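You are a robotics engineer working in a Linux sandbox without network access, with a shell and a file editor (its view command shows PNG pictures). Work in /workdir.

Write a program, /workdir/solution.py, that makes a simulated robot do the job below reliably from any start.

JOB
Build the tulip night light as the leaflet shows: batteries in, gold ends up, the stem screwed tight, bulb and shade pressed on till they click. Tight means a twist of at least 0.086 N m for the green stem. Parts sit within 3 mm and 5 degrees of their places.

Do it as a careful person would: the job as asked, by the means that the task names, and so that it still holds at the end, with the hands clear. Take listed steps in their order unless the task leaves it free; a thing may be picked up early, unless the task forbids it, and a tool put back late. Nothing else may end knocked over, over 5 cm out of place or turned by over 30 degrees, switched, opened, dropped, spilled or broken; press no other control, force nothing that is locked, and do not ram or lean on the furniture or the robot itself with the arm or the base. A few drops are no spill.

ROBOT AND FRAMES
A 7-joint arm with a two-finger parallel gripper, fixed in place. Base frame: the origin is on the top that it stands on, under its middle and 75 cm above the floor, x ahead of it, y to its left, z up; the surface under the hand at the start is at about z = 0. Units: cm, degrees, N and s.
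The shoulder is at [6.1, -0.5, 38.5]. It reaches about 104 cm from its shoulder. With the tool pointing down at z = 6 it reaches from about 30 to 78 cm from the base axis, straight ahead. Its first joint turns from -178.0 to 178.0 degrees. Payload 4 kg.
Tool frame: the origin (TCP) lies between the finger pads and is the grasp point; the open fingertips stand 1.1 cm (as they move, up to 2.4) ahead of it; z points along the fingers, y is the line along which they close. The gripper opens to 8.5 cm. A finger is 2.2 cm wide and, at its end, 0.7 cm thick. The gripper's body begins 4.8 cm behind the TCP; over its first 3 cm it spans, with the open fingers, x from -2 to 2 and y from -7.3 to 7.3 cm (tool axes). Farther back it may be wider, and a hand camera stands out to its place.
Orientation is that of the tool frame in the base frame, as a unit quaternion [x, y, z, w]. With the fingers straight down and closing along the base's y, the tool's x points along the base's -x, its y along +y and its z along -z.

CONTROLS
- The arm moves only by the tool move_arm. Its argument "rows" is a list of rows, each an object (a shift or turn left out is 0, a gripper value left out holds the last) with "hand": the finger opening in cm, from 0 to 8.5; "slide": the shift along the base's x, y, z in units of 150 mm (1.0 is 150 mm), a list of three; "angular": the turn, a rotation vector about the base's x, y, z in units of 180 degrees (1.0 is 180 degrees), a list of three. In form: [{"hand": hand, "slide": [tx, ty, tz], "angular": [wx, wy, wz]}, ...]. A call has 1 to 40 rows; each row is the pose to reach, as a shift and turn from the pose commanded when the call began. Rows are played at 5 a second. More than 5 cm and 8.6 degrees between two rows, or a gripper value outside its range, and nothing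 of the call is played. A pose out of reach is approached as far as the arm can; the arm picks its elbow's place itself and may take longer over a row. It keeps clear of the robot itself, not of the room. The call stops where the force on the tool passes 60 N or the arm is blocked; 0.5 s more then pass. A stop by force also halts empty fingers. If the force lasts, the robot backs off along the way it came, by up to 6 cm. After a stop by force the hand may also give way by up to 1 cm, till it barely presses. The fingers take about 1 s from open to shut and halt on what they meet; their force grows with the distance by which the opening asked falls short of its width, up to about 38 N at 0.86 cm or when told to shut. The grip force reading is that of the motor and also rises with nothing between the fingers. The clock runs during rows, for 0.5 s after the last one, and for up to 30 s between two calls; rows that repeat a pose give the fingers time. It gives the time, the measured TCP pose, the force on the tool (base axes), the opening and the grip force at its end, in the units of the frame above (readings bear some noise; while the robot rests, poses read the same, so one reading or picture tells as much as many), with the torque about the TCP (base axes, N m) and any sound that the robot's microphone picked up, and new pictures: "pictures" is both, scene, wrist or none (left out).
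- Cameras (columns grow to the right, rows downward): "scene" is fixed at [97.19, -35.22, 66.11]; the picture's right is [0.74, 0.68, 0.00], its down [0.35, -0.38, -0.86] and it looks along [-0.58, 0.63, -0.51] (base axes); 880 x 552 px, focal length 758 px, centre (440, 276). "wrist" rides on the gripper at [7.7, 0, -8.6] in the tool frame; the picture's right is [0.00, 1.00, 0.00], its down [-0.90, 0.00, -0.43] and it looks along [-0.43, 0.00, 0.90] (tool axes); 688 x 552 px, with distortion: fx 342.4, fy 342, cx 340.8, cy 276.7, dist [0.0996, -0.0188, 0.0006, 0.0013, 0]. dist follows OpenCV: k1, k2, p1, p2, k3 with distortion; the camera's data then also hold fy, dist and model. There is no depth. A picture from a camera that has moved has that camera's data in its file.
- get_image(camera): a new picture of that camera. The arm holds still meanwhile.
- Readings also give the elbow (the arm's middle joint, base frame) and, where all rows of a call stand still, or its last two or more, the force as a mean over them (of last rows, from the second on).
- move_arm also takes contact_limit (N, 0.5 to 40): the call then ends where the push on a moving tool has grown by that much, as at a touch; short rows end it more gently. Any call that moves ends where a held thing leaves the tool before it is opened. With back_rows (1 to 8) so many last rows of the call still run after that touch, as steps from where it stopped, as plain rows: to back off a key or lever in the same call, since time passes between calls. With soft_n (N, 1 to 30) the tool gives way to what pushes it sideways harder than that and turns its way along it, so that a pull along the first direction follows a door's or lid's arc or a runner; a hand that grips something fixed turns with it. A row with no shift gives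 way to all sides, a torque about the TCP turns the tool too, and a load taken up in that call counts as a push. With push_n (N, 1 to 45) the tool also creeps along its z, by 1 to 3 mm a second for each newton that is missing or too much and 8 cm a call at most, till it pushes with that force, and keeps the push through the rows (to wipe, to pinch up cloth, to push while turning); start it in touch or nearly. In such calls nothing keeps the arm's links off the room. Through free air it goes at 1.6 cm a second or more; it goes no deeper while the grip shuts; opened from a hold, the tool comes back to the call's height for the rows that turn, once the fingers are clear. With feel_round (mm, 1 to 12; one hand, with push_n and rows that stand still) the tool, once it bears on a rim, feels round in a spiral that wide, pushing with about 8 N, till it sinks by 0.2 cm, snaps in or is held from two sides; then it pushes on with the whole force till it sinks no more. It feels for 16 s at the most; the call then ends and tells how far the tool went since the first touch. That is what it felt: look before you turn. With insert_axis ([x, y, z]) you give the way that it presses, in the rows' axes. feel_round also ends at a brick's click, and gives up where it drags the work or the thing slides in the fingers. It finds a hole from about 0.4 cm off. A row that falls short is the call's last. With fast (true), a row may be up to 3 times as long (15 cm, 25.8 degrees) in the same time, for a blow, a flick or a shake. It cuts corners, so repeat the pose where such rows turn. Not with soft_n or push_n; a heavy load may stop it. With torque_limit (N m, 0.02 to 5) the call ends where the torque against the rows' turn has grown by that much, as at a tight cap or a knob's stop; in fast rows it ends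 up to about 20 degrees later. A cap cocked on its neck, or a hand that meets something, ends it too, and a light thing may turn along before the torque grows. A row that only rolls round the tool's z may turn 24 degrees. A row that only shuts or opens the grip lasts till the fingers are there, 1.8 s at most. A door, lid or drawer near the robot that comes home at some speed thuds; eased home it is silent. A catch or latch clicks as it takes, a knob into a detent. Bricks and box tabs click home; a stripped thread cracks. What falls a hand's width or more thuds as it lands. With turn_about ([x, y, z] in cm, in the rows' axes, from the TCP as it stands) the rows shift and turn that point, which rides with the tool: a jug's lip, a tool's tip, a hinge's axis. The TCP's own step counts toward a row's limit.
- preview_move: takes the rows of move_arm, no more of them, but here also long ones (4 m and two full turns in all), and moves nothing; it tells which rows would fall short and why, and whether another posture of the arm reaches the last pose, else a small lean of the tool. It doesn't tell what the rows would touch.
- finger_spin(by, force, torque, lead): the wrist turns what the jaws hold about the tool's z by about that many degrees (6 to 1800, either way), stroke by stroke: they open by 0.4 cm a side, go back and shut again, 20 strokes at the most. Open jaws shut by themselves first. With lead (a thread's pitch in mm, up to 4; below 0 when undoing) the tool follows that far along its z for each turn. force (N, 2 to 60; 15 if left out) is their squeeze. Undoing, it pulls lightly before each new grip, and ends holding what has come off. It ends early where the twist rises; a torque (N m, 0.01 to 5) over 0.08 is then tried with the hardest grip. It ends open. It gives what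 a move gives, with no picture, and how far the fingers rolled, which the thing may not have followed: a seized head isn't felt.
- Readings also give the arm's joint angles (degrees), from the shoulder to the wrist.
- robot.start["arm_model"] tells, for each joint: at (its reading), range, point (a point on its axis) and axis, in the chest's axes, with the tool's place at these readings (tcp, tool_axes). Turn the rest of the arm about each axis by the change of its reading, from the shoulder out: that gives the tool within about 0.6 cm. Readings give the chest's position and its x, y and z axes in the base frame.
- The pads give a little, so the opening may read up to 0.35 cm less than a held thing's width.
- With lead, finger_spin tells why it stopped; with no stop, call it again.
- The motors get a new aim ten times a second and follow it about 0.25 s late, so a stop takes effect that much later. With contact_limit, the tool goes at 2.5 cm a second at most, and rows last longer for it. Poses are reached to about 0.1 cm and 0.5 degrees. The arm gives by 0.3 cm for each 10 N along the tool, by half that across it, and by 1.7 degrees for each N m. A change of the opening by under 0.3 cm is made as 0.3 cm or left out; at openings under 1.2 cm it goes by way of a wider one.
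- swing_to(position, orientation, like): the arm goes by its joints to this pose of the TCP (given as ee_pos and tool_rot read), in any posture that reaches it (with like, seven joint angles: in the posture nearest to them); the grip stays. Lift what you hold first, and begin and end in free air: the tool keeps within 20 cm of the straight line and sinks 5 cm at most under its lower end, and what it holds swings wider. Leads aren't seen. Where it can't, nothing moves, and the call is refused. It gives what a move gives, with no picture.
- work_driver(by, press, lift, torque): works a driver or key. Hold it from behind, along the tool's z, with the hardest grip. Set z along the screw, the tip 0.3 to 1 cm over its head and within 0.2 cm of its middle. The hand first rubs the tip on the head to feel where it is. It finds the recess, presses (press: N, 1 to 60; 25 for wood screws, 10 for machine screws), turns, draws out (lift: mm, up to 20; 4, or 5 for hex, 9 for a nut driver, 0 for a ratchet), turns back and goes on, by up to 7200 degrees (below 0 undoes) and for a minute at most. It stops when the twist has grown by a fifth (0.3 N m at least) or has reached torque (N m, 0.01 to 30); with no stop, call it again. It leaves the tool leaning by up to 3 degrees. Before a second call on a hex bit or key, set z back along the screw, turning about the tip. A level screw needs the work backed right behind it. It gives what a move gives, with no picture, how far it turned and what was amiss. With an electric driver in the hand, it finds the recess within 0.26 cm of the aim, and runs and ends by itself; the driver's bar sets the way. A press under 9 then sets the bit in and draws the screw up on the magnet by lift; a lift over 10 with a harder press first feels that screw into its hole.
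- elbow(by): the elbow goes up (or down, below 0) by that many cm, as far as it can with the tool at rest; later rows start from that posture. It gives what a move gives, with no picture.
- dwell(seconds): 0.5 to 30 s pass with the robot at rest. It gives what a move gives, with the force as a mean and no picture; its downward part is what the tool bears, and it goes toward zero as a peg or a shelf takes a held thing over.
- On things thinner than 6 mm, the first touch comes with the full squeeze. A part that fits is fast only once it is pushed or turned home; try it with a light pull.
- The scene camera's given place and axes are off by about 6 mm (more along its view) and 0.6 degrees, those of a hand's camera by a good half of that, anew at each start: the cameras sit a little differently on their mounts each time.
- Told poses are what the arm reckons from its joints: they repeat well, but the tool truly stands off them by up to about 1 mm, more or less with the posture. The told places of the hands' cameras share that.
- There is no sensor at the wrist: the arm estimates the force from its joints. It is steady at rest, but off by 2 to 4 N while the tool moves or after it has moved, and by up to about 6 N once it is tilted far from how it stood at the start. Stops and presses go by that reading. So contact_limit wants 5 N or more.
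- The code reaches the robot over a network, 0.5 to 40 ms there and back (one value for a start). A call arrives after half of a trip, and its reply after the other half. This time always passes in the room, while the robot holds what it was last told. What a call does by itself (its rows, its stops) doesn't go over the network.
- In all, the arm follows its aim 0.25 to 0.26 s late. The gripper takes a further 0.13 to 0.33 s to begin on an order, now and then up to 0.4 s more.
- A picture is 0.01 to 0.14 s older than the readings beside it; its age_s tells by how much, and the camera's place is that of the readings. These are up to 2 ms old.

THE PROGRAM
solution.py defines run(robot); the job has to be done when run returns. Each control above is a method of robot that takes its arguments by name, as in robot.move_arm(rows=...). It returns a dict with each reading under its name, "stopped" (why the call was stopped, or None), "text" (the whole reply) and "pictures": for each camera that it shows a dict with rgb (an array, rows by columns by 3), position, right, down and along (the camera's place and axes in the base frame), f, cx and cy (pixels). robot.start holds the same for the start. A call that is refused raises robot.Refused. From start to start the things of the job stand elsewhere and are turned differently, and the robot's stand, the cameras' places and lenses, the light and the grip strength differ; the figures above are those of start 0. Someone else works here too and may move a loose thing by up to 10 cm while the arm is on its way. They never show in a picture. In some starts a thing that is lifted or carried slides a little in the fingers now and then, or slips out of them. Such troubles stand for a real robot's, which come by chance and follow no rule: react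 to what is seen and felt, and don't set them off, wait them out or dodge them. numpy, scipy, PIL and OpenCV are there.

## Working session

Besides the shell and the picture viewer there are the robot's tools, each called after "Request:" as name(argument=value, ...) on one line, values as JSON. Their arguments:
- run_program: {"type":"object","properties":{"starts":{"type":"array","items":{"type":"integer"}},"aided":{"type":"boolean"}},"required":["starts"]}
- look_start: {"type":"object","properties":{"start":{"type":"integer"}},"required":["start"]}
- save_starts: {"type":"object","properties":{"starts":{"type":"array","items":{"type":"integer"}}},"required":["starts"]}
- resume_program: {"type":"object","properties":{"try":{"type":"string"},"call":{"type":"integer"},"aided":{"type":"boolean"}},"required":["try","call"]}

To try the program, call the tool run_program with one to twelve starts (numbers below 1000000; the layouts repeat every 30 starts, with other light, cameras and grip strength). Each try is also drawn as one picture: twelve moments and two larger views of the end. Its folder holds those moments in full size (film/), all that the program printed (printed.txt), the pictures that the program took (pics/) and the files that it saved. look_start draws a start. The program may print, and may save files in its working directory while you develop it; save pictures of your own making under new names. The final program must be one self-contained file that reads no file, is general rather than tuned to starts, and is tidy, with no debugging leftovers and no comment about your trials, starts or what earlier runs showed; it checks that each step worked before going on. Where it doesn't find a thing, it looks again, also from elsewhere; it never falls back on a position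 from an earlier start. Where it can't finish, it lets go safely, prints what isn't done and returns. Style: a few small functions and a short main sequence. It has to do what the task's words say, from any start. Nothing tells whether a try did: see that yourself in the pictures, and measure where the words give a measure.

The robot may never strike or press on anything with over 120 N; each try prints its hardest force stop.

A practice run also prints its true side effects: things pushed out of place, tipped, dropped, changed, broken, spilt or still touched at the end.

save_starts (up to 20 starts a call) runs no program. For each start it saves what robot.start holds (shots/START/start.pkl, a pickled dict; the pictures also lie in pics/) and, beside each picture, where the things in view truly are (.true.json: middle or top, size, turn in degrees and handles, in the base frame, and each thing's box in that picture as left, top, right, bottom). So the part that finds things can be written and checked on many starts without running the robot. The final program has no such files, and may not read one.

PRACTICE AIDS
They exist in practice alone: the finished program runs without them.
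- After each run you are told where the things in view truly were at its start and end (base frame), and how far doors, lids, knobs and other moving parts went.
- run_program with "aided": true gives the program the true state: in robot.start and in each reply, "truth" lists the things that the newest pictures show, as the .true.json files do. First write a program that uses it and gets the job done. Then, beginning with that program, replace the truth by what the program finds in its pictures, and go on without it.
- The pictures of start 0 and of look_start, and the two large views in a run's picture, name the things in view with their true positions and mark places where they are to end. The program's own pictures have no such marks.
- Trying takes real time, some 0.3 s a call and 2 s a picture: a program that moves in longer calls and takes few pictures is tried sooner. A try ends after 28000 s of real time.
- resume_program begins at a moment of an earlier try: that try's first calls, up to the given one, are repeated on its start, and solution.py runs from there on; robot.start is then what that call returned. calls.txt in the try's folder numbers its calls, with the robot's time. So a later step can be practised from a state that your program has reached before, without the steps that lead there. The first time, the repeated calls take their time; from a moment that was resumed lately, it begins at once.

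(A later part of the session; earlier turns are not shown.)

```bash
cd /workdir; wc -l src/*.py; cat src/10_shapes.py src/20_arm.py src/30_vision.py
```

```text
  228 src/10_shapes.py
  153 src/20_arm.py
  126 src/30_vision.py
  134 src/40_fit.py
  135 src/50_bench.py
  180 src/60_hand.py
  177 src/70_handling.py
  197 src/80_steps.py
   86 src/90_main.py
 1416 total
"""Build the tulip night light. Lengths are in cm, angles in degrees, poses are 4 x 4 matrices."""
import copy
import itertools
import math
from collections import namedtuple

import cv2
import numpy as np
from scipy.spatial import cKDTree
from scipy.spatial.transform import Rotation

X, Y, Z = np.eye(3)


class Trouble(Exception):
    """A step could not be done."""


# ---------------------------------------------------------------- geometry

def pose(position=(0, 0, 0), rotation=np.eye(3)):
    matrix = np.eye(4)
    matrix[:3, :3], matrix[:3, 3] = rotation, position
    return matrix


def shift(*offset):
    return pose(np.ravel(offset))


def turn(axis, angle=1.0):
    return pose(rotation=Rotation.from_rotvec(np.multiply(axis, angle), degrees=True).as_matrix())


def turn_vector(matrix):
    return Rotation.from_matrix(matrix[:3, :3]).as_rotvec(degrees=True)


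def turn_onto(source, target):
    """The shortest turn that takes one unit vector onto another."""
    axis = np.cross(source, target)
    if norm(axis) < 1e-6:
        axis = np.cross(source, X if abs(source[0]) < 0.9 else Y)
    return turn(axis / norm(axis), angle_between(source, target))


def about(point, rotation):
    return shift(point) @ rotation @ shift(-np.asarray(point))


def inverse(matrix):
    return np.linalg.inv(matrix)


def moved(matrix, points):
    return np.asarray(points) @ matrix[:3, :3].T + matrix[:3, 3]


def norm(vectors):
    return np.linalg.norm(vectors, axis=-1)


def angle_between(a, b):
    return math.degrees(math.acos(np.clip(np.dot(a, b) / norm(a) / norm(b), -1, 1)))


def heading(vector):
    return math.degrees(math.atan2(vector[1], vector[0]))


def tilt(matrix):
    return angle_between(matrix[:3, 2], Z)


def tipping(matrix, angle):
    """The shortest turn that leaves a pose with this tilt."""
    righting = turn_vector(turn_onto(matrix[:3, 2], Z))
    return turn(righting, 1 - angle / max(norm(righting), 1e-6))


def ramp(value, low, high):
    return np.clip((value - low) / (high - low), 0, 1)


def cheapest(options, surcharge):
    """The best of (cost, option) pairs, working out the slow surcharge only where it matters; (inf, None) if none."""
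    best = math.inf, None
    for cost, option in sorted(options, key=lambda pair: pair[0]):
        if cost >= best[0]:
            break
        cost += surcharge(option)
        if cost < best[0]:
            best = cost, option
    return best


# ---------------------------------------------------------------- the kit

def lathe(*profile, x=0.0):
    """Surface points of a convex body of revolution, from (radius, height) pairs."""
    outline = np.array([(0, profile[0][1]), *profile, (0, profile[-1][1])], float)
    points = []
    for a, b in zip(outline, outline[1:]):
        for radius, z in np.linspace(a, b, int(norm(b - a) / 1.2) + 1, endpoint=False):
            angles = np.linspace(0, 2 * np.pi, 8 * math.ceil(2.5 * radius ** 0.5) or 1, endpoint=False)
            points += [(x + radius * math.cos(t), radius * math.sin(t), z) for t in angles]
    return np.array(points)


def leaf(side):
    root, tip, face = np.array([(1.07, 0, 1.7), (4.98, 0, 6.05), (-0.074, 0, 0.067)]) * [side, 1, 1]
    widths = [0.3, 0.77, 1.08, 1.2, 1.28, 1.2, 1.05, 0.8, 0.55, 0.2]
    return np.array([middle + across * width * Y + depth * face
                     for middle, width in zip(np.linspace(root, tip, len(widths)), widths)
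                     for across in (-1, 0, 1) for depth in (-1, 1)])


def box(low, high, step=100.0):
    return np.array(list(itertools.product(*[np.linspace(a, b, int((b - a) / step) + 2) for a, b in zip(low, high)])))


HOLE_OFFSET = 2.1
POT_TOP = 5.2

# Each thing as convex pieces of one colour each. Its origin is the middle of its foot, z runs along its axis.
SHAPES = {
    "pot": [("hole", lathe((0.75, 5.03), x=HOLE_OFFSET)), ("hole", lathe((0.75, 5.03), x=-HOLE_OFFSET)),
            ("cream", lathe((4.17, 0), (4.71, 4.92), (4.62, 5.17))), ("", lathe((0.5, POT_TOP), (0.5, 8.3), (0.25, 9.7)))],
    "battery": [("blue", lathe((0.68, 0), (0.68, 3.55))), ("gold", lathe((0.69, 3.55), (0.7, 4.83))),
                ("", lathe((0.3, 4.83), (0.3, 5)))],
    "cover": [("brown", lathe((4, 0), (4, 1.82), (1.5, 2.2))), ("brown", lathe((1.5, 2.2), (1.5, 3.4))),
              ("dark", lathe((0.53, 3.4)))],
    "stem": [("green", lathe((1.38, 0), (1.41, 1.7), (0.6, 1.83))), ("green", lathe((0.58, 1.8), (0.59, 8.81))),
             ("gold", lathe((0.42, 8.9), (0.42, 9.7), (0.32, 9.94)))],
    "ring": [("green", lathe((1.2, 0), (1.2, 2.2))), ("green", leaf(1)), ("green", leaf(-1)), ("", lathe((0.7, 2.2)))],
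    "bulb": [("yellow", lathe((0.9, 1.1), (0.9, 2.23), (0.73, 2.68), (0.42, 2.98))),
             ("white", lathe((0.9, 0.5), (0.9, 1.1))), ("white", lathe((1.35, 0), (1.41, 0.48)))],
    "shade": [("purple", lathe((1.65, 0), (2.23, 0.73), (2.46, 1.85), (2.27, 3.5), (1.85, 4.48), (1.18, 5.33))),
              ("dark", lathe((0.86, 5.17))), ("dark", lathe((0.92, 0.05)))],
    "stand": [("wood", box((-5, -2.2, 0), (5, 2.2, 1.8), 1.2))],
}
MAT = np.array([26, 17, 0.6])  # half length, half width, thickness

# The ways in which a part can lie when it doesn't stand, as turn vectors.
RESTS = {"battery": [90 * Y, 180 * Y], "stem": [96 * Y], "ring": [90 * X, 58 * Y], "bulb": [104 * Y],
         "shade": [90 * Y, 109 * Y, 180 * Y]}
RIGHTING = {"ring": 10, "bulb": 25, "shade": 12}  # let go with this tilt, a part still comes to stand

# Where the pads take a thing (z: the way they come, y: the way they close), its width there, how far the
# fingertips reach past that place, and the step by which the hand may be turned about z. The first is for mounting.
Hold = namedtuple("Hold", "site width depth step")


def round_hold(height, width, depth):
    return Hold(shift(0, 0, height) @ turn(X, 180), width, depth, 15)


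def leaf_hold(side):
    return Hold(turn(Z, side) @ shift(3.1, 0, 3.95) @ turn(Y, -138) @ turn(Z, 90), 0.25, 1.1, 180)


HOLDS = {
    "pot": [round_hold(7.0, 1.0, 1.1)],
    "battery": [round_hold(3.9, 1.4, 1.1), round_hold(2.7, 1.4, 1.1)],
    "cover": [round_hold(3.05, 3.05, 0.5)],
    "stem": [round_hold(6.2, 1.2, 1.1), round_hold(3.8, 1.2, 1.1), round_hold(0.9, 2.8, 1.1)],
    "ring": [round_hold(1.6, 2.4, 0.7), leaf_hold(0), leaf_hold(180)],
    "bulb": [round_hold(1.75, 1.8, 1.0), round_hold(2.1, 1.8, 0.8)],
    "shade": [round_hold(1.9, 4.9, 0.9)],
}


def finger_tip(opening):
    """How far ahead of the TCP the fingertips are: the linkage swings them on an arc."""
    return math.sqrt(5.715 ** 2 - (opening / 2 - 0.55) ** 2) - 3.28


def hand_boxes(opening):
    """The hand's half with y > 0 as (low, high) boxes: pad, finger, links, palm, then the parts behind the camera."""
    half, tip = opening / 2, finger_tip(opening)
    return np.array([[(-1.1, half, tip - 3.75), (1.1, half + 0.7, tip)],
                     [(-1.0, half + 0.5, tip - 3.75), (1.0, half + 1.35, tip - 0.6)],
                     [(-2, half + 0.05, -4.8), (2, 5 + 0.55 * half, tip - 3.75)],
                     [(-2.1, 0, -9.3), (2.1, 7.3, -4.8)],
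                     [(-3.8, 0, -26), (3.8, 3.8, -9.3)], [(-4.8, 0, -36), (4.8, 4.8, -26)],
                     [(-5.8, 0, -12), (9.7, 2.1, -8.2)], [(3.5, 0, -16.6), (7.8, 4.6, -14)]])


def box_corners(boxes):
    """The corners of such boxes and of their mirror images."""
    corners = np.where(box((0, 0, 0), (1, 1, 1))[None] > 0, boxes[:, 1:], boxes[:, :1])
    return np.concatenate([corners, corners * [1, -1, 1]])


class Thing:
    """A part of the kit, with the latest sights of it. While its pose is None, lost is where it was last."""

    def __init__(self, kind):
        self.kind, self.pieces = kind, list(SHAPES[kind])
        self.pose, self.yaw, self.lost, self.sights = None, 0, None, []
        self.tried = []  # the styles of grip used on it so far: another one is preferred next

    def at(self, pose):
        self.pose = pose
        return self

    def points(self):
        return np.vstack([points for _, points in self.pieces])

    def colours(self):
        """Those of its colours by which it can be told from its surroundings."""
        return list(dict.fromkeys(colour for colour, _ in self.pieces if colour and colour not in COMMON))

    def body(self):
        return moved(self.pose, self.points())

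    def middle(self):
        return self.body().mean(0)

    def is_round(self):
        return self.kind != "stand" and all(norm(points.mean(0)[:2]) < 0.5 for colour, points in self.pieces if colour)

    def attitudes(self):
        """The turns in which it may stand, then those for each way of lying."""
        upright = [self.yaw] if self.is_round() else range(0, 180, 15)
        return [[turn(Z, yaw) for yaw in upright]] + [
            [turn(Z, yaw) @ turn(rest) for yaw in (range(0, 360, 15) if norm(rest) < 180 else [0])]
            for rest in RESTS.get(self.kind, [])]


# ---------------------------------------------------------------- the arm

DOWN = turn(X, 180)  # fingers down, camera on the side away from the robot
LINK_RADIUS, BERTH = 6.5, 13


def rows_between(a, b, step):
    return max(norm(b[:3, 3] - a[:3, 3]) / step, norm(turn_vector(b @ inverse(a))) / 7.5)


def straight(start, goal, step):
    offset, rotation = goal[:3, 3] - start[:3, 3], turn_vector(goal @ inverse(start))
    return [pose(start[:3, 3] + offset * share, (turn(rotation, share) @ start)[:3, :3])
            for share in np.linspace(0, 1, math.ceil(rows_between(start, goal, step) + 1e-6) + 1)[1:]]


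def twist_bend_twist(matrix):
    """A turn as turns about z, y and z again, the first of them within a quarter turn."""
    first = (heading(matrix[:2, 2]) + 90) % 180 - 90
    rest = turn(Z, -first) @ matrix
    return np.array([first, heading(rest[[2, 0], 2]), heading(rest[1, [1, 0]])])


class Arm:
    """The robot's controls in terms of absolute tool poses, and its kinematics."""

    def __init__(self, robot):
        self.robot, self.state, self.heard = robot, robot.start, ""
        self.shunned, self.berth = 1000 * Y, BERTH  # the elbow passes right of this point, by that much
        self.aim = self.home = self.tool
        model = robot.start["arm_model"]
        self.zero, self.axes = np.array(model["at"]), np.array(model["axis"], float)
        self.pivots = np.add(model["point"], robot.start["chest position"])
        self.shoulder = np.array([*self.pivots[0, :2], self.pivots[1, 2]])
        self.upper, self.lower = norm(self.pivots[3] - self.pivots[1]), norm(self.pivots[5] - self.pivots[3])
        self.hand = norm(self.home[:3, 3] - self.pivots[5])
        self.span = (26.0, self.upper + self.lower - 0.8)

    @property
    def tool(self):
        return pose(self.state["ee_pos"], Rotation.from_quat(self.state["tool_rot"]).as_matrix())

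    @property
    def width(self):
        return self.state["gripper_width"]

    def call(self, control, **arguments):
        """Use a control; False if it was stopped."""
        try:
            self.state = getattr(self.robot, control)(**arguments)
        except self.robot.Refused as refusal:
            self.aim = self.tool
            raise Trouble(f"{control} was refused: {refusal}") from None
        self.heard += " ".join(line for line in self.state["text"].splitlines() if line.startswith("heard"))
        off = inverse(self.aim) @ self.tool
        if self.state["stopped"] or norm(off[:3, 3]) > 0.25 or norm(turn_vector(off)) > 1.5:
            self.aim = self.tool
        return not self.state["stopped"]

    def line(self, goal, step=3.0, **options):
        """Go straight to a pose; False if the arm stopped on the way."""
        path = straight(self.aim, goal, max(step, norm(goal[:3, 3] - self.aim[:3, 3]) / 36)) + [goal]
        rows = [{"slide": list((tool[:3, 3] - self.aim[:3, 3]) / 15),
                 "angular": list(turn_vector(tool @ inverse(self.aim)) / 180)} for tool in path]
        self.aim = goal
        return self.call("move_arm", rows=rows, **options) and norm(self.tool[:3, 3] - goal[:3, 3]) < 0.6

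    def swing(self, goal):
        """Go to a pose by the joints, ending with the elbow up; where that is refused, follow the sweep in lines."""
        for joints in self.stages(self.aim, goal, 45)[1:]:
            self.aim = self.chain(joints)[-1] @ self.home
            try:
                if not self.call("swing_to", position=list(self.aim[:3, 3]), like=list(joints),
                                 orientation=list(Rotation.from_matrix(self.aim[:3, :3]).as_quat())):
                    return False
            except Trouble:
                return all(self.line(tool) for tool in self.sweep(self.aim, goal, 12)[1:])
        return True

    def grip(self, opening):
        self.call("move_arm", rows=[{"hand": opening}, {}])

    def chain(self, joints):
        """How each link is displaced from the start at these joint angles."""
        turns = [about(*joint) for joint in zip(self.pivots, map(turn, self.axes, joints - self.zero))]
        return list(itertools.accumulate(turns, np.matmul))

    def solve(self, tool, joints):
        """The joint angles near these that reach a pose, with the elbow's swivel kept."""
        joints = np.array(joints, float)
        for _ in range(8):
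            links = self.chain(joints)
            now = links[-1] @ self.home
            axes = np.radians([link[:3, :3] @ axis for link, axis in zip(links, self.axes)])
            levers = now[:3, 3] - [moved(link, pivot) for link, pivot in zip(links, self.pivots)]
            slopes = np.c_[np.cross(axes, levers), 30 * axes].T * [1, 1, 0, 1, 1, 1, 1]
            error = np.r_[tool[:3, 3] - now[:3, 3], 30 * np.radians(turn_vector(tool @ inverse(now)))]
            joints += slopes.T @ np.linalg.solve(slopes @ slopes.T + 1e-3 * np.eye(6), error)
        return joints

    def stages(self, start, goal, step):
        """Joint angles along a swing, at most a step apart but for the hand's roll."""
        ends = self.solve(start, self.state["joint angles"]), self.solve(goal, self.posture(goal))
        return np.linspace(*ends, int(np.abs((ends[1] - ends[0]) * [1, 1, 1, 1, 1, 1, 0.2]).max() / step) + 2)

    def sweep(self, start, goal, step=1.5):
        """The tool's poses during a swing."""
        return [self.chain(joints)[-1] @ self.home for joints in self.stages(start, goal, step)]

    def wrist(self, tool):
        return tool[:3, 3] - self.hand * tool[:3, 2] - self.shoulder

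    def posture(self, tool):
        """Roughly the joint angles that reach a pose with the elbow up."""
        wrist = self.wrist(tool)
        span = np.clip(norm(wrist), *self.span)
        inner = [math.degrees(math.acos((a * a + span * span - b * b) / (2 * a * span)))
                 for a, b in ((self.upper, self.lower), (self.lower, self.upper))]
        facing, lean = turn(Z, -heading(wrist)), angle_between(wrist, Z)
        side = moved(facing, self.shunned - self.shoulder)[1]
        swivel = 2.3 * np.clip(self.berth - side, 0, 14) * ramp(lean - inner[0], 0, 15)
        upper = turn(Y, lean) @ turn(Z, swivel) @ turn(Y, -inner[0])
        hand = turn(Y, -sum(inner)) @ upper.T @ facing @ tool @ turn(Z, 180)
        return np.r_[twist_bend_twist(upper) * [1, 1, -1] + heading(wrist) * X, sum(inner),
                     twist_bend_twist(hand) * [-1, 1, -1]]

    def links(self, tool):
        """Points along the middle of the upper arm and the forearm."""
        bearing, lean = self.posture(tool)[:2]
        elbow = self.upper * (turn(Z, bearing) @ turn(Y, lean))[:3, 2]
        return self.shoulder + np.r_[np.linspace(elbow / 3, elbow, 6), np.linspace(elbow, self.wrist(tool), 8)]

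    def strain(self, tool):
        """How awkward a pose is for the arm: 0 is easy, infinite is out of reach."""
        span = norm(self.wrist(tool))
        if not self.span[0] <= span <= self.span[1]:
            return math.inf
        twist, bend, roll = self.posture(tool)[4:]
        aside = abs(math.sin(math.radians(twist)) * bend)  # near a straight wrist, this makes the elbow swing out
        if abs(roll) > 150 or abs(bend) > 108 or bend < 15 and aside > 6:
            return math.inf
        return ((roll / 115) ** 4 + (bend / 100) ** 6 + (twist / 70) ** 4 + 2 * ramp(bend, 25, 0)
                + 2 * ramp(span, self.span[1] - 2, self.span[1]))

    def raised(self, tool, height):
        """The pose lifted to at least this height, and drawn in or out level as far as the arm's reach needs."""
        tool = shift(0, 0, max(0, height - tool[2, 3])) @ tool
        wrist = self.wrist(tool)
        low, high = (math.sqrt(max(span ** 2 - wrist[2] ** 2, 1)) for span in self.span)
        radius = norm(wrist[:2])
        return shift(*wrist[:2] * (np.clip(radius, low, high) / radius - 1), 0) @ tool

# ---------------------------------------------------------------- pictures

# Hue and half its range, then the ranges of saturation and brightness, in white-balanced log colour ratios.
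COLOURS = {
    "blue": (-106, 28, (0.25, 9), (0.03, 9)), "gold": (70, 26, (0.42, 9), (0.05, 9)),
    "green": (124, 24, (0.35, 9), (0.03, 9)), "purple": (-55, 20, (0.25, 9), (0.05, 9)),
    "brown": (35, 15, (0.3, 0.9), (0.04, 0.7)), "yellow": (83, 20, (0.14, 0.55), (0.25, 9)),
    "wood": (57, 11, (0.32, 0.8), (0.2, 9)), "mat": (48, 28, (0.1, 0.32), (0.15, 0.8)),
    "cream": (0, 999, (-9, 0.16), (0.5, 9)), "white": (0, 999, (-9, 0.16), (0.4, 9)),
    "black": (0, 999, (-9, 9), (-9, 0.35)), "dark": (0, 999, (-9, 9), (-9, 0.17)),
}
COMMON = ("cream", "white", "dark")  # colours that the table and the shadows have too


class Camera:
    """What is learnt about a camera in the run: what white looks like and how it sits off its told place."""

    def __init__(self):
        self.white, self.mount = None, np.eye(4)


def told_pose(picture):
    return pose(picture["position"], Rotation.from_matrix(
        np.column_stack([picture[axis] for axis in ("right", "down", "along")])).as_matrix())


class View:
    """A picture with its camera, and the corners of the boxes that the hand filled when it was taken."""

    def __init__(self, picture, camera, hand=()):
        self.camera, self.told, self.hand, self.matches = camera, told_pose(picture), hand, {}
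        self.focal = np.array([picture["f"], picture.get("fy", picture["f"])])
        self.centre = np.array([picture["cx"], picture["cy"]])
        self.distortion = np.array(picture.get("dist", np.zeros(5)), float)
        raw = picture["rgb"].astype(np.float32) + 2
        if camera.white is None:
            some = raw[::4, ::4].reshape(-1, 3)
            camera.white = np.median(some[some.sum(1) >= np.percentile(some.sum(1), 70)], axis=0)
        self.rgb = raw / camera.white
        self.size = np.array(raw.shape[1::-1])

    @property
    def pose(self):
        return self.told @ self.camera.mount

    def depth(self, points):
        return (points - self.pose[:3, 3]) @ self.pose[:3, 2]

    def project(self, points):
        camera = self.pose
        local = (points - camera[:3, 3]) @ camera[:3, :3]
        depth = np.maximum(local[..., 2], 0.5)
        x, y = local[..., 0] / depth, local[..., 1] / depth
        k1, k2, p1, p2, _ = self.distortion
        r2 = np.minimum(x * x + y * y, 4)
        gain = 1 + k1 * r2 + k2 * r2 * r2 + 2 * np.clip(p1 * y + p2 * x, -0.01, 0.01)
        return np.stack([x * gain + p2 * r2, y * gain + p1 * r2], -1) * self.focal + self.centre

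    def on_level(self, pixels, height):
        """Where the rays of these pixels meet a level plane."""
        flat = cv2.undistortPoints(((pixels - self.centre) / self.focal)[:, None], np.eye(3), self.distortion)[:, 0]
        rays = np.c_[flat, np.ones(len(flat))] @ self.pose[:3, :3].T
        return self.pose[:3, 3] + rays * (height - self.pose[2, 3]) / np.minimum(rays[:, 2:], -1e-3)

    def match(self, colour):
        """How well each pixel has a colour, from 0 to 1."""
        if colour not in self.matches:
            self.matches[colour] = self.holes() if colour == "hole" else self.coloured(*COLOURS[colour])
        return self.matches[colour]

    def coloured(self, hue, spread, saturation, brightness):
        smooth = cv2.GaussianBlur(self.rgb, (0, 0), 0.7)
        red, green, blue = cv2.split(np.log(smooth))
        strength, shade = cv2.cartToPolar(red - green, green - blue, angleInDegrees=True)
        light = (smooth[..., 0] + smooth[..., 1] + smooth[..., 2]) / 3
        match = ramp(np.abs((shade - hue + 180) % 360 - 180), 1.25 * spread, 0.75 * spread)
        for value, (low, high) in ((strength, saturation), (light, brightness)):
            match *= ramp(value, low - 0.15 * abs(low), low + 0.15 * abs(low)) * ramp(value, 1.15 * high, 0.85 * high)
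        return match

    def holes(self):
        """Dark spots within bright surroundings."""
        light = cv2.GaussianBlur(self.rgb[..., 1], (0, 0), 0.7)
        size = 2 * int(1.4 * self.focal[0] / max(self.pose[2, 3] - POT_TOP, 10)) + 1
        around = cv2.morphologyEx(light, cv2.MORPH_CLOSE, np.ones((size, size), np.uint8))
        return ramp(light / around, 0.85, 0.6) * ramp(around, 0.5, 0.7)


def sample(image, pixels, blend=cv2.INTER_LINEAR):
    """The image's values at an array of sub-pixel places."""
    flat = pixels.reshape(-1, 2).astype(np.float32)
    grid = np.resize(flat, (len(flat) // 1024 + 1, min(1024, len(flat) + 1), 2))
    values = cv2.remap(image, grid, None, blend)
    return values.reshape(-1, *image.shape[2:])[:len(flat)].reshape(*pixels.shape[:-1], *image.shape[2:])


def paint(image, pixels, value):
    hull = cv2.convexHull(np.clip(pixels, -4000, 4000).astype(np.float32))
    cv2.fillConvexPoly(image, np.round(hull * 16).astype(np.int32), value, shift=4)


def find_mat(views, shoulder):
    """The mat's pose: y points from the robot's side to the wall, x along the mat."""
    cell = 0.5
    xs, ys = np.arange(-30, 130, cell), np.arange(-80, 80, cell)
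    ground = np.stack([*np.meshgrid(xs, ys), np.full((len(ys), len(xs)), MAT[2])], -1)
    votes = []
    for view in views:
        free = 1 - view.match("black") * (1 - view.match("mat"))
        votes.append(sample(view.match("mat") - 0.5 * free, view.project(ground)))
    evidence = np.mean(votes, axis=0).astype(np.float32)
    offsets = np.stack([*np.meshgrid(*[np.arange(-40, 40.1, cell)] * 2)], -1)

    def best_at(angle):
        outside = (np.abs(offsets @ turn(Z, angle)[:2, :2]) - MAT[:2]).max(-1)
        kernel = np.where(outside < -4, 0.2, np.clip(-outside / cell * 2, -1, 1)) * (outside < 4)
        scores = cv2.filter2D(evidence, -1, (2 * kernel / np.abs(kernel).sum()).astype(np.float32),
                              borderType=cv2.BORDER_CONSTANT)
        _, score, _, (column, row) = cv2.minMaxLoc(scores)
        return score, angle, xs[column], ys[row]

    coarse = max(best_at(angle) for angle in range(0, 180, 4))[1]
    _, angle, x, y = max(best_at(coarse + step) for step in np.arange(-3, 3.1, 0.5))
    mat = shift(x, y, 0) @ turn(Z, angle)
    return mat @ turn(Z, 180) if moved(inverse(mat), shoulder)[1] > 0 else mat
```

```bash
cd /workdir; cat src/40_fit.py src/50_bench.py
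```

```text
# ---------------------------------------------------------------- fitting shapes to pictures

Sight = namedtuple("Sight", "view free")  # a view and the pixels in which nothing hides the thing looked for
FIXED = 0.001  # as slack: no room to move


def draw(thing, view, margin):
    """The thing's pieces from far to near, a small picture of their numbers, and that picture's corner."""
    eye = moved(inverse(thing.pose), view.pose[:3, 3])
    pieces = sorted(thing.pieces, key=lambda piece: -norm(piece[1].mean(0) - eye))
    pieces = [(colour, points, view.project(moved(thing.pose, points))) for colour, points in pieces]
    pixels = np.vstack([pixels for _, _, pixels in pieces])
    low = np.clip(pixels.min(0) - margin, 0, view.size - 1).astype(int)
    high = np.clip(pixels.max(0) + margin, low + 1, view.size).astype(int)
    numbers = np.zeros((high - low)[::-1], np.uint8)
    for number, (_, _, pixels) in enumerate(pieces, 1):
        paint(numbers, pixels - low, number)
    return pieces, numbers, low


def overlap(thing, sights, proof=0):
    """How well the pictures' colours fill the thing's outline, and end there: from 0 to 1.

    It is marked down where the thing's telling colours show in less than the share given as proof."""
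    counts = {colour: np.zeros(3) for colour, _ in thing.pieces if colour}
    for view, free in sights:
        margin = int(1.2 * view.focal[0] / norm(view.pose[:3, 3] - thing.pose[:3, 3])) + 1
        pieces, numbers, (x, y) = draw(thing, view, margin)
        window = np.s_[y:y + numbers.shape[0], x:x + numbers.shape[1]]
        plain = (cv2.morphologyEx(numbers, cv2.MORPH_GRADIENT, np.ones((3, 3))) == 0) & free[window]
        around = (cv2.dilate(numbers, np.ones((2 * margin + 1,) * 2)) > 0) & (numbers == 0) & plain
        for colour, count in counts.items():
            drawn = np.array([False] + [piece[0] == colour for piece in pieces])[numbers] & plain
            match = view.match(colour)[window]
            count += match[drawn].sum(), drawn.sum(), 0 if colour in COMMON else match[around].sum()
    shared, drawn, stray = np.array(list(counts.values())).T
    telling = [colour not in COMMON for colour in counts]
    shown = min(1, shared[telling].sum() / (drawn[telling].sum() + 10) / proof) if proof else 1
    return shown * np.sum(shared / (drawn + stray + 3) * drawn ** 0.3) / (np.sum(drawn ** 0.3) + 1e-6)


def outline(thing, sight):
    """Evenly spaced visible points on the thing's outline, with their outward normals and colours."""
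    view, free = sight
    pieces, numbers, corner = draw(thing, view, 4)
    colours = np.array([""] + [piece[0] for piece in pieces])
    for number, (colour, points, pixels) in enumerate(pieces, 1):
        hull = cv2.convexHull(pixels.astype(np.float32), returnPoints=False)[:, 0]
        hull = np.r_[hull, hull[0]]
        run = np.r_[0, np.cumsum(norm(np.diff(pixels[hull], axis=0)))]
        places = np.linspace(0, run[-1], int(np.clip(run[-1] / 3, 12, 80)), endpoint=False)
        spots = np.column_stack([np.interp(places, run, column) for column in points[hull].T])
        middles = view.project(moved(thing.pose, spots))
        normals = (np.roll(middles, -1, 0) - np.roll(middles, 1, 0))[:, ::-1] * [1, -1]
        normals /= norm(normals)[:, None] + 1e-9
        inner, outer = (sample(numbers, middles - corner + way * normals, cv2.INTER_NEAREST) for way in (-1.5, 2.5))
        visible = (inner == number) & (outer < number) & (colours[outer] != colour)
        for way in (-2, 2):
            visible &= sample(free.view(np.uint8), middles + way * normals, cv2.INTER_NEAREST) > 0
        if colour and visible.any():
            yield colour, spots[visible], middles[visible], normals[visible]


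def edges(thing, sight, reach):
    """For points on the outline: the edge found across it within reach (pixels), and how clear that edge is."""
    found = [np.zeros((0, 8))]
    steps = np.arange(-reach - 3, reach + 3.1, 0.5)
    for colour, spots, middles, normals in outline(thing, sight):
        lines = middles[:, None] + normals[:, None] * steps[:, None]
        sideways = normals[:, None, ::-1] * [1, -1]
        rgb = sum(sample(sight.view.rgb, lines + way * sideways) for way in (-1, 0, 1)) / 3
        match = sample(sight.view.match(colour), lines)
        slope = norm(rgb[:, 4:] - rgb[:, :-4])
        before, peak, after = slope[:, 3:-5], slope[:, 4:-4], slope[:, 5:-3]
        change = (0.15 + match[:, 1:-11]) * (1.2 - (0.3 if colour in COMMON else 1) * match[:, 11:-1])
        clear = (peak >= before) & (peak >= after) & (peak > 0.025)
        clarity = clear * change * peak / (peak + 0.1)
        best = np.arange(len(spots)), np.argmax(clarity * np.exp(-0.5 * (steps[6:-6] / reach) ** 2), axis=1)
        bend = before[best] - 2 * peak[best] + after[best] - 1e-9
        offsets = steps[6:-6][best[1]] + np.clip(0.25 * (before[best] - after[best]) / bend, -0.25, 0.25)
        found.append(np.c_[spots, normals, middles + normals * offsets[:, None], clarity[best]])
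    return np.vstack(found)


def misfit(thing, sights, found):
    return np.concatenate([np.sum((sight.view.project(moved(thing.pose, rows[:, :3])) - rows[:, 5:7]) * rows[:, 3:5], 1)
                           for sight, rows in zip(sights, found)])


def nudge(numbers):
    return shift(numbers[:3]) @ turn(numbers[3:])


def fit(thing, sights, slack, axes=np.eye(4), reaches=(9, 5, 3, 2)):
    """Move the thing till its outline lies on the pictures' edges; gives the share of the outline that does.

    Slack is how far it may be off: three shifts and three turns in these axes, and six more for the camera's mount."""
    camera = sights[-1].view.camera
    start, mount, slack = thing.pose, camera.mount, np.array(slack, float)
    frame = pose(thing.middle(), axes[:3, :3])

    def residuals(numbers):
        thing.pose = frame @ nudge((numbers * slack)[:6]) @ inverse(frame) @ start
        if len(slack) > 6:
            camera.mount = mount @ nudge((numbers * slack)[6:])
        return misfit(thing, sights, found)

    numbers, unit = np.zeros(len(slack)), np.eye(len(slack))
    for reach in reaches:
        found = [edges(thing, sight, reach) for sight in sights]
        clarity = np.concatenate([rows[:, 7] for rows in found])
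        errors = residuals(numbers)
        slopes = np.column_stack([(residuals(numbers + 0.01 * step) - errors) / 0.01 for step in unit])
        step = np.zeros(len(slack))
        for _ in range(6):
            weights = clarity / (1 + ((errors + slopes @ step) / (0.3 * reach)) ** 2) / (0.35 * reach) ** 2
            step = -np.linalg.solve(slopes.T * weights @ slopes + unit, slopes.T * weights @ errors + numbers)
        numbers += step
        errors = residuals(numbers)
    if thing.is_round():
        thing.pose = pose(thing.pose[:3, 3], (turn_onto(start[:3, 2], thing.pose[:3, 2]) @ start)[:3, :3])
    return np.sum(ramp(clarity, 0.05, 0.25) * np.exp(-(errors / 1.2) ** 2)) / (len(errors) + 10)


def patches(sight, colour, height):
    """Pixels at the middles of the patches of a colour, and halfway between neighbouring patches."""
    view, free = sight
    _, _, stats, middles = cv2.connectedComponentsWithStats(((view.match(colour) > 0.5) & free).view(np.uint8))
    scales = view.focal[0] / norm(view.on_level(middles, height) - view.pose[:3, 3])
    kept = [n for n in np.argsort(-stats[:, 4]) if n and 0.3 < stats[n, 4] / scales[n] ** 2 < 150][:50]
    return [(middles[a] + middles[b]) / 2 for a, b in itertools.combinations_with_replacement(kept, 2)
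            if norm(middles[a] - middles[b]) < 5.5 * scales[a]]


# ---------------------------------------------------------------- the table and what is on it

SEEN = 0.5  # the overlap from which a thing counts as seen
LOOSE, FLAT = (1, 1, 0.3, 3, 3, 10), (0.5, 0.5, FIXED, FIXED, FIXED, 5)  # slack of a thing on the table
TROLLEY = np.array([-41, -4.5, 0])  # from the mat, as near as the corner of the trolley on its left may be
FLOOR = 11.5  # hand and load travel above this height, clear of any loose part


class Table:
    """The mat and the things on and around it."""

    def __init__(self, things):
        self.mat, self.things = np.eye(4), things

    def inside(self, points):
        """How far points are inside the mat's edge."""
        return np.min(MAT[:2] - np.abs(moved(inverse(self.mat), points)[..., :2]), axis=-1)

    def ground(self, points, margin=0.0):
        return MAT[2] * (self.inside(points) > -margin)

    def height(self, points):
        """How far the lowest of these points is above the mat or the table."""
        return np.min(points[:, 2] - self.ground(points, 0.5))

    def in_area(self, point):
        behind = moved(inverse(self.mat), point)[1] - MAT[1]
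        return self.inside(point) > -24 and behind < 4 and self.to_trolley(point[None]) > 3

    def known(self, *but):
        return [thing for thing in self.things if thing.pose is not None and thing not in but]

    def obstacles(self, *but):
        return np.vstack([[[0, 0, -100]]] + [thing.body() for thing in self.known(*but)])

    def to_trolley(self, points):
        beside = (moved(inverse(self.mat), points) - TROLLEY)[:, :2] * [1, -1]
        return np.min(norm(np.maximum(beside, 0)) + np.minimum(beside.max(1), 0))

    def to_furniture(self, points):
        """How far points stay from the wall, the leaflet that leans behind the mat, and the trolley."""
        _, y, z = moved(inverse(self.mat), points).T
        return min(0.88 * np.min(MAT[1] + 1.4 + 0.53 * z - y), 33 - y.max(), self.to_trolley(points) + 2)

    def sight(self, view, thing, distance=None):
        """The view, less the hand and what may be taken for the thing or stands nearer than it (or than a distance)."""
        eye, bodies = view.pose[:3, 3], list(view.hand)
        distance = norm(thing.middle() - eye) if distance is None else distance
        for other in self.known(thing):
            for colour, points in other.pieces:
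                if colour in thing.colours() or norm(moved(other.pose, points.mean(0)) - eye) < distance:
                    bodies.append(moved(other.pose, points))
        hidden = np.zeros(view.size[::-1], np.uint8)
        for body in bodies:
            if view.depth(body).max() > 1:
                paint(hidden, view.project(body), 1)
        return Sight(view, cv2.dilate(hidden, np.ones((5, 5), np.uint8)) == 0)

    def guesses(self, thing, sights, attitudes, aloft):
        """Poses in these attitudes that put the thing on a patch of one of its colours."""
        lift, others = -moved(attitudes[0], thing.points())[:, 2].min(), cKDTree(self.obstacles(thing))
        for sight, colour in itertools.product(sights, thing.colours()[:2]):
            middle = np.vstack([points for own, points in thing.pieces if own == colour]).mean(0)
            height = lift + moved(attitudes[0], middle)[2]
            for pixel in patches(sight, colour, height):
                ground = self.ground(sight.view.on_level(pixel[None], height)[0])
                for level in np.arange(2, 21, 1.5) if aloft else [ground]:
                    place = sight.view.on_level(pixel[None], height + level)[0]
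                    if others.query(place - height * Z)[0] < 2 if aloft else self.in_area(place):
                        yield from (shift(place - moved(attitude, middle)) @ attitude for attitude in attitudes)

    def search(self, thing, views, aloft=False):
        """Look for a thing standing or lying on the table, or aloft on another; gives by how much the best fit wins."""
        if thing.pose is not None:
            thing.lost, thing.pose = thing.middle(), None
        sights, fits = [self.sight(view, thing, 0 if aloft else math.inf) for view in views], []
        least = 0.45 if thing.kind == "pot" else 0.3  # the bare table has the pot's colour, only edges tell them apart
        for attitudes in thing.attitudes():
            guesses, tried = [], []
            for thing.pose in self.guesses(thing, sights, attitudes, aloft):
                guesses.append((overlap(thing, sights, 0.7), thing.pose))
            for score, thing.pose in sorted(guesses, key=lambda pair: -pair[0]):
                if score < 0.1 or len(tried) > 11:
                    break
                if sum(norm(thing.middle() - middle) < 2 for middle in tried) < 3:
                    tried.append(thing.middle())
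                    support = fit(thing, sights, (1, 1, 1, 15, 15, 15) if aloft else (1, 1, 0.25, 4, 4, 15))
                    score = overlap(thing, sights, 0.6)
                    fits += [(score * support, thing.pose)] if score > SEEN and support > least else []
        fits.sort(key=lambda pair: -pair[0])
        thing.pose, thing.sights = fits[0][1] if fits else None, sights
        rivals = [score for score, other in fits if angle_between(other[:3, 2], thing.pose[:3, 2]) > 30]
        return fits[0][0] - max(rivals, default=0) if fits else 0

    def refine(self, thing):
        """Fit a thing to its latest sights; one that rests flat on the mat or the table is set there exactly."""
        support = fit(thing, thing.sights, LOOSE, reaches=(12, 6, 3, 2))
        loose, foot, inside = thing.pose, thing.pose[:3, 3], self.inside(thing.body())
        astride = inside.max() > -0.5 and (inside.min() < 0.5 if tilt(loose) > 12 else self.inside(foot) < 1)
        level = MAT[2] * (foot[2] > MAT[2] / 2) if astride else self.ground(foot)
        if tilt(loose) < (2.5 if astride else 12) and abs(foot[2] - level) < 1:
            thing.pose = shift(*foot[:2], level) @ turn(Z, heading(loose[:3, 0]))
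            fit(thing, thing.sights, FLAT, reaches=(4, 2))
            thing.yaw = heading(thing.pose[:3, 0])
        elif not astride and self.height(thing.body()) < 1:
            fits, middle = [(0.8 * support * overlap(thing, thing.sights), loose)], thing.middle()
            for rest in (norm(rest) for rest in RESTS.get(thing.kind, []) if abs(norm(rest) - tilt(loose)) < 25):
                thing.pose = about(middle, tipping(loose, rest)) @ loose
                thing.pose = shift(0, 0, -self.height(thing.body())) @ thing.pose
                fits.append((fit(thing, thing.sights, FLAT) * overlap(thing, thing.sights), thing.pose))
            thing.pose = max(fits, key=lambda pair: pair[0])[1]

    def update(self, thing, view):
        """Take a new view of a thing into account; False if it isn't where it was."""
        before, sight = thing.pose, self.sight(view, thing)
        thing.sights = thing.sights[-2:] + [sight]
        self.refine(thing)
        if overlap(thing, [sight]) > SEEN + 0.1 and norm(thing.pose[:3, 3] - before[:3, 3]) < 1.5:
            return True
        self.search(thing, [view])
        return False

    def review(self, view, *but):
        """Search a view for the things that are missing, and for those that should show in it and don't."""
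        for thing in (thing for thing in self.things if thing not in but):
            before, missing = thing.pose, thing.pose is None
            if not missing:
                sight = self.sight(view, thing)
                showing = sample(sight.free.view(np.uint8), view.project(thing.body()), cv2.INTER_NEAREST).mean()
                missing = showing > 0.7 and overlap(thing, [sight]) < SEEN / 2
            if missing:
                self.search(thing, [view])
                thing.pose = before if thing.pose is None else thing.pose
```

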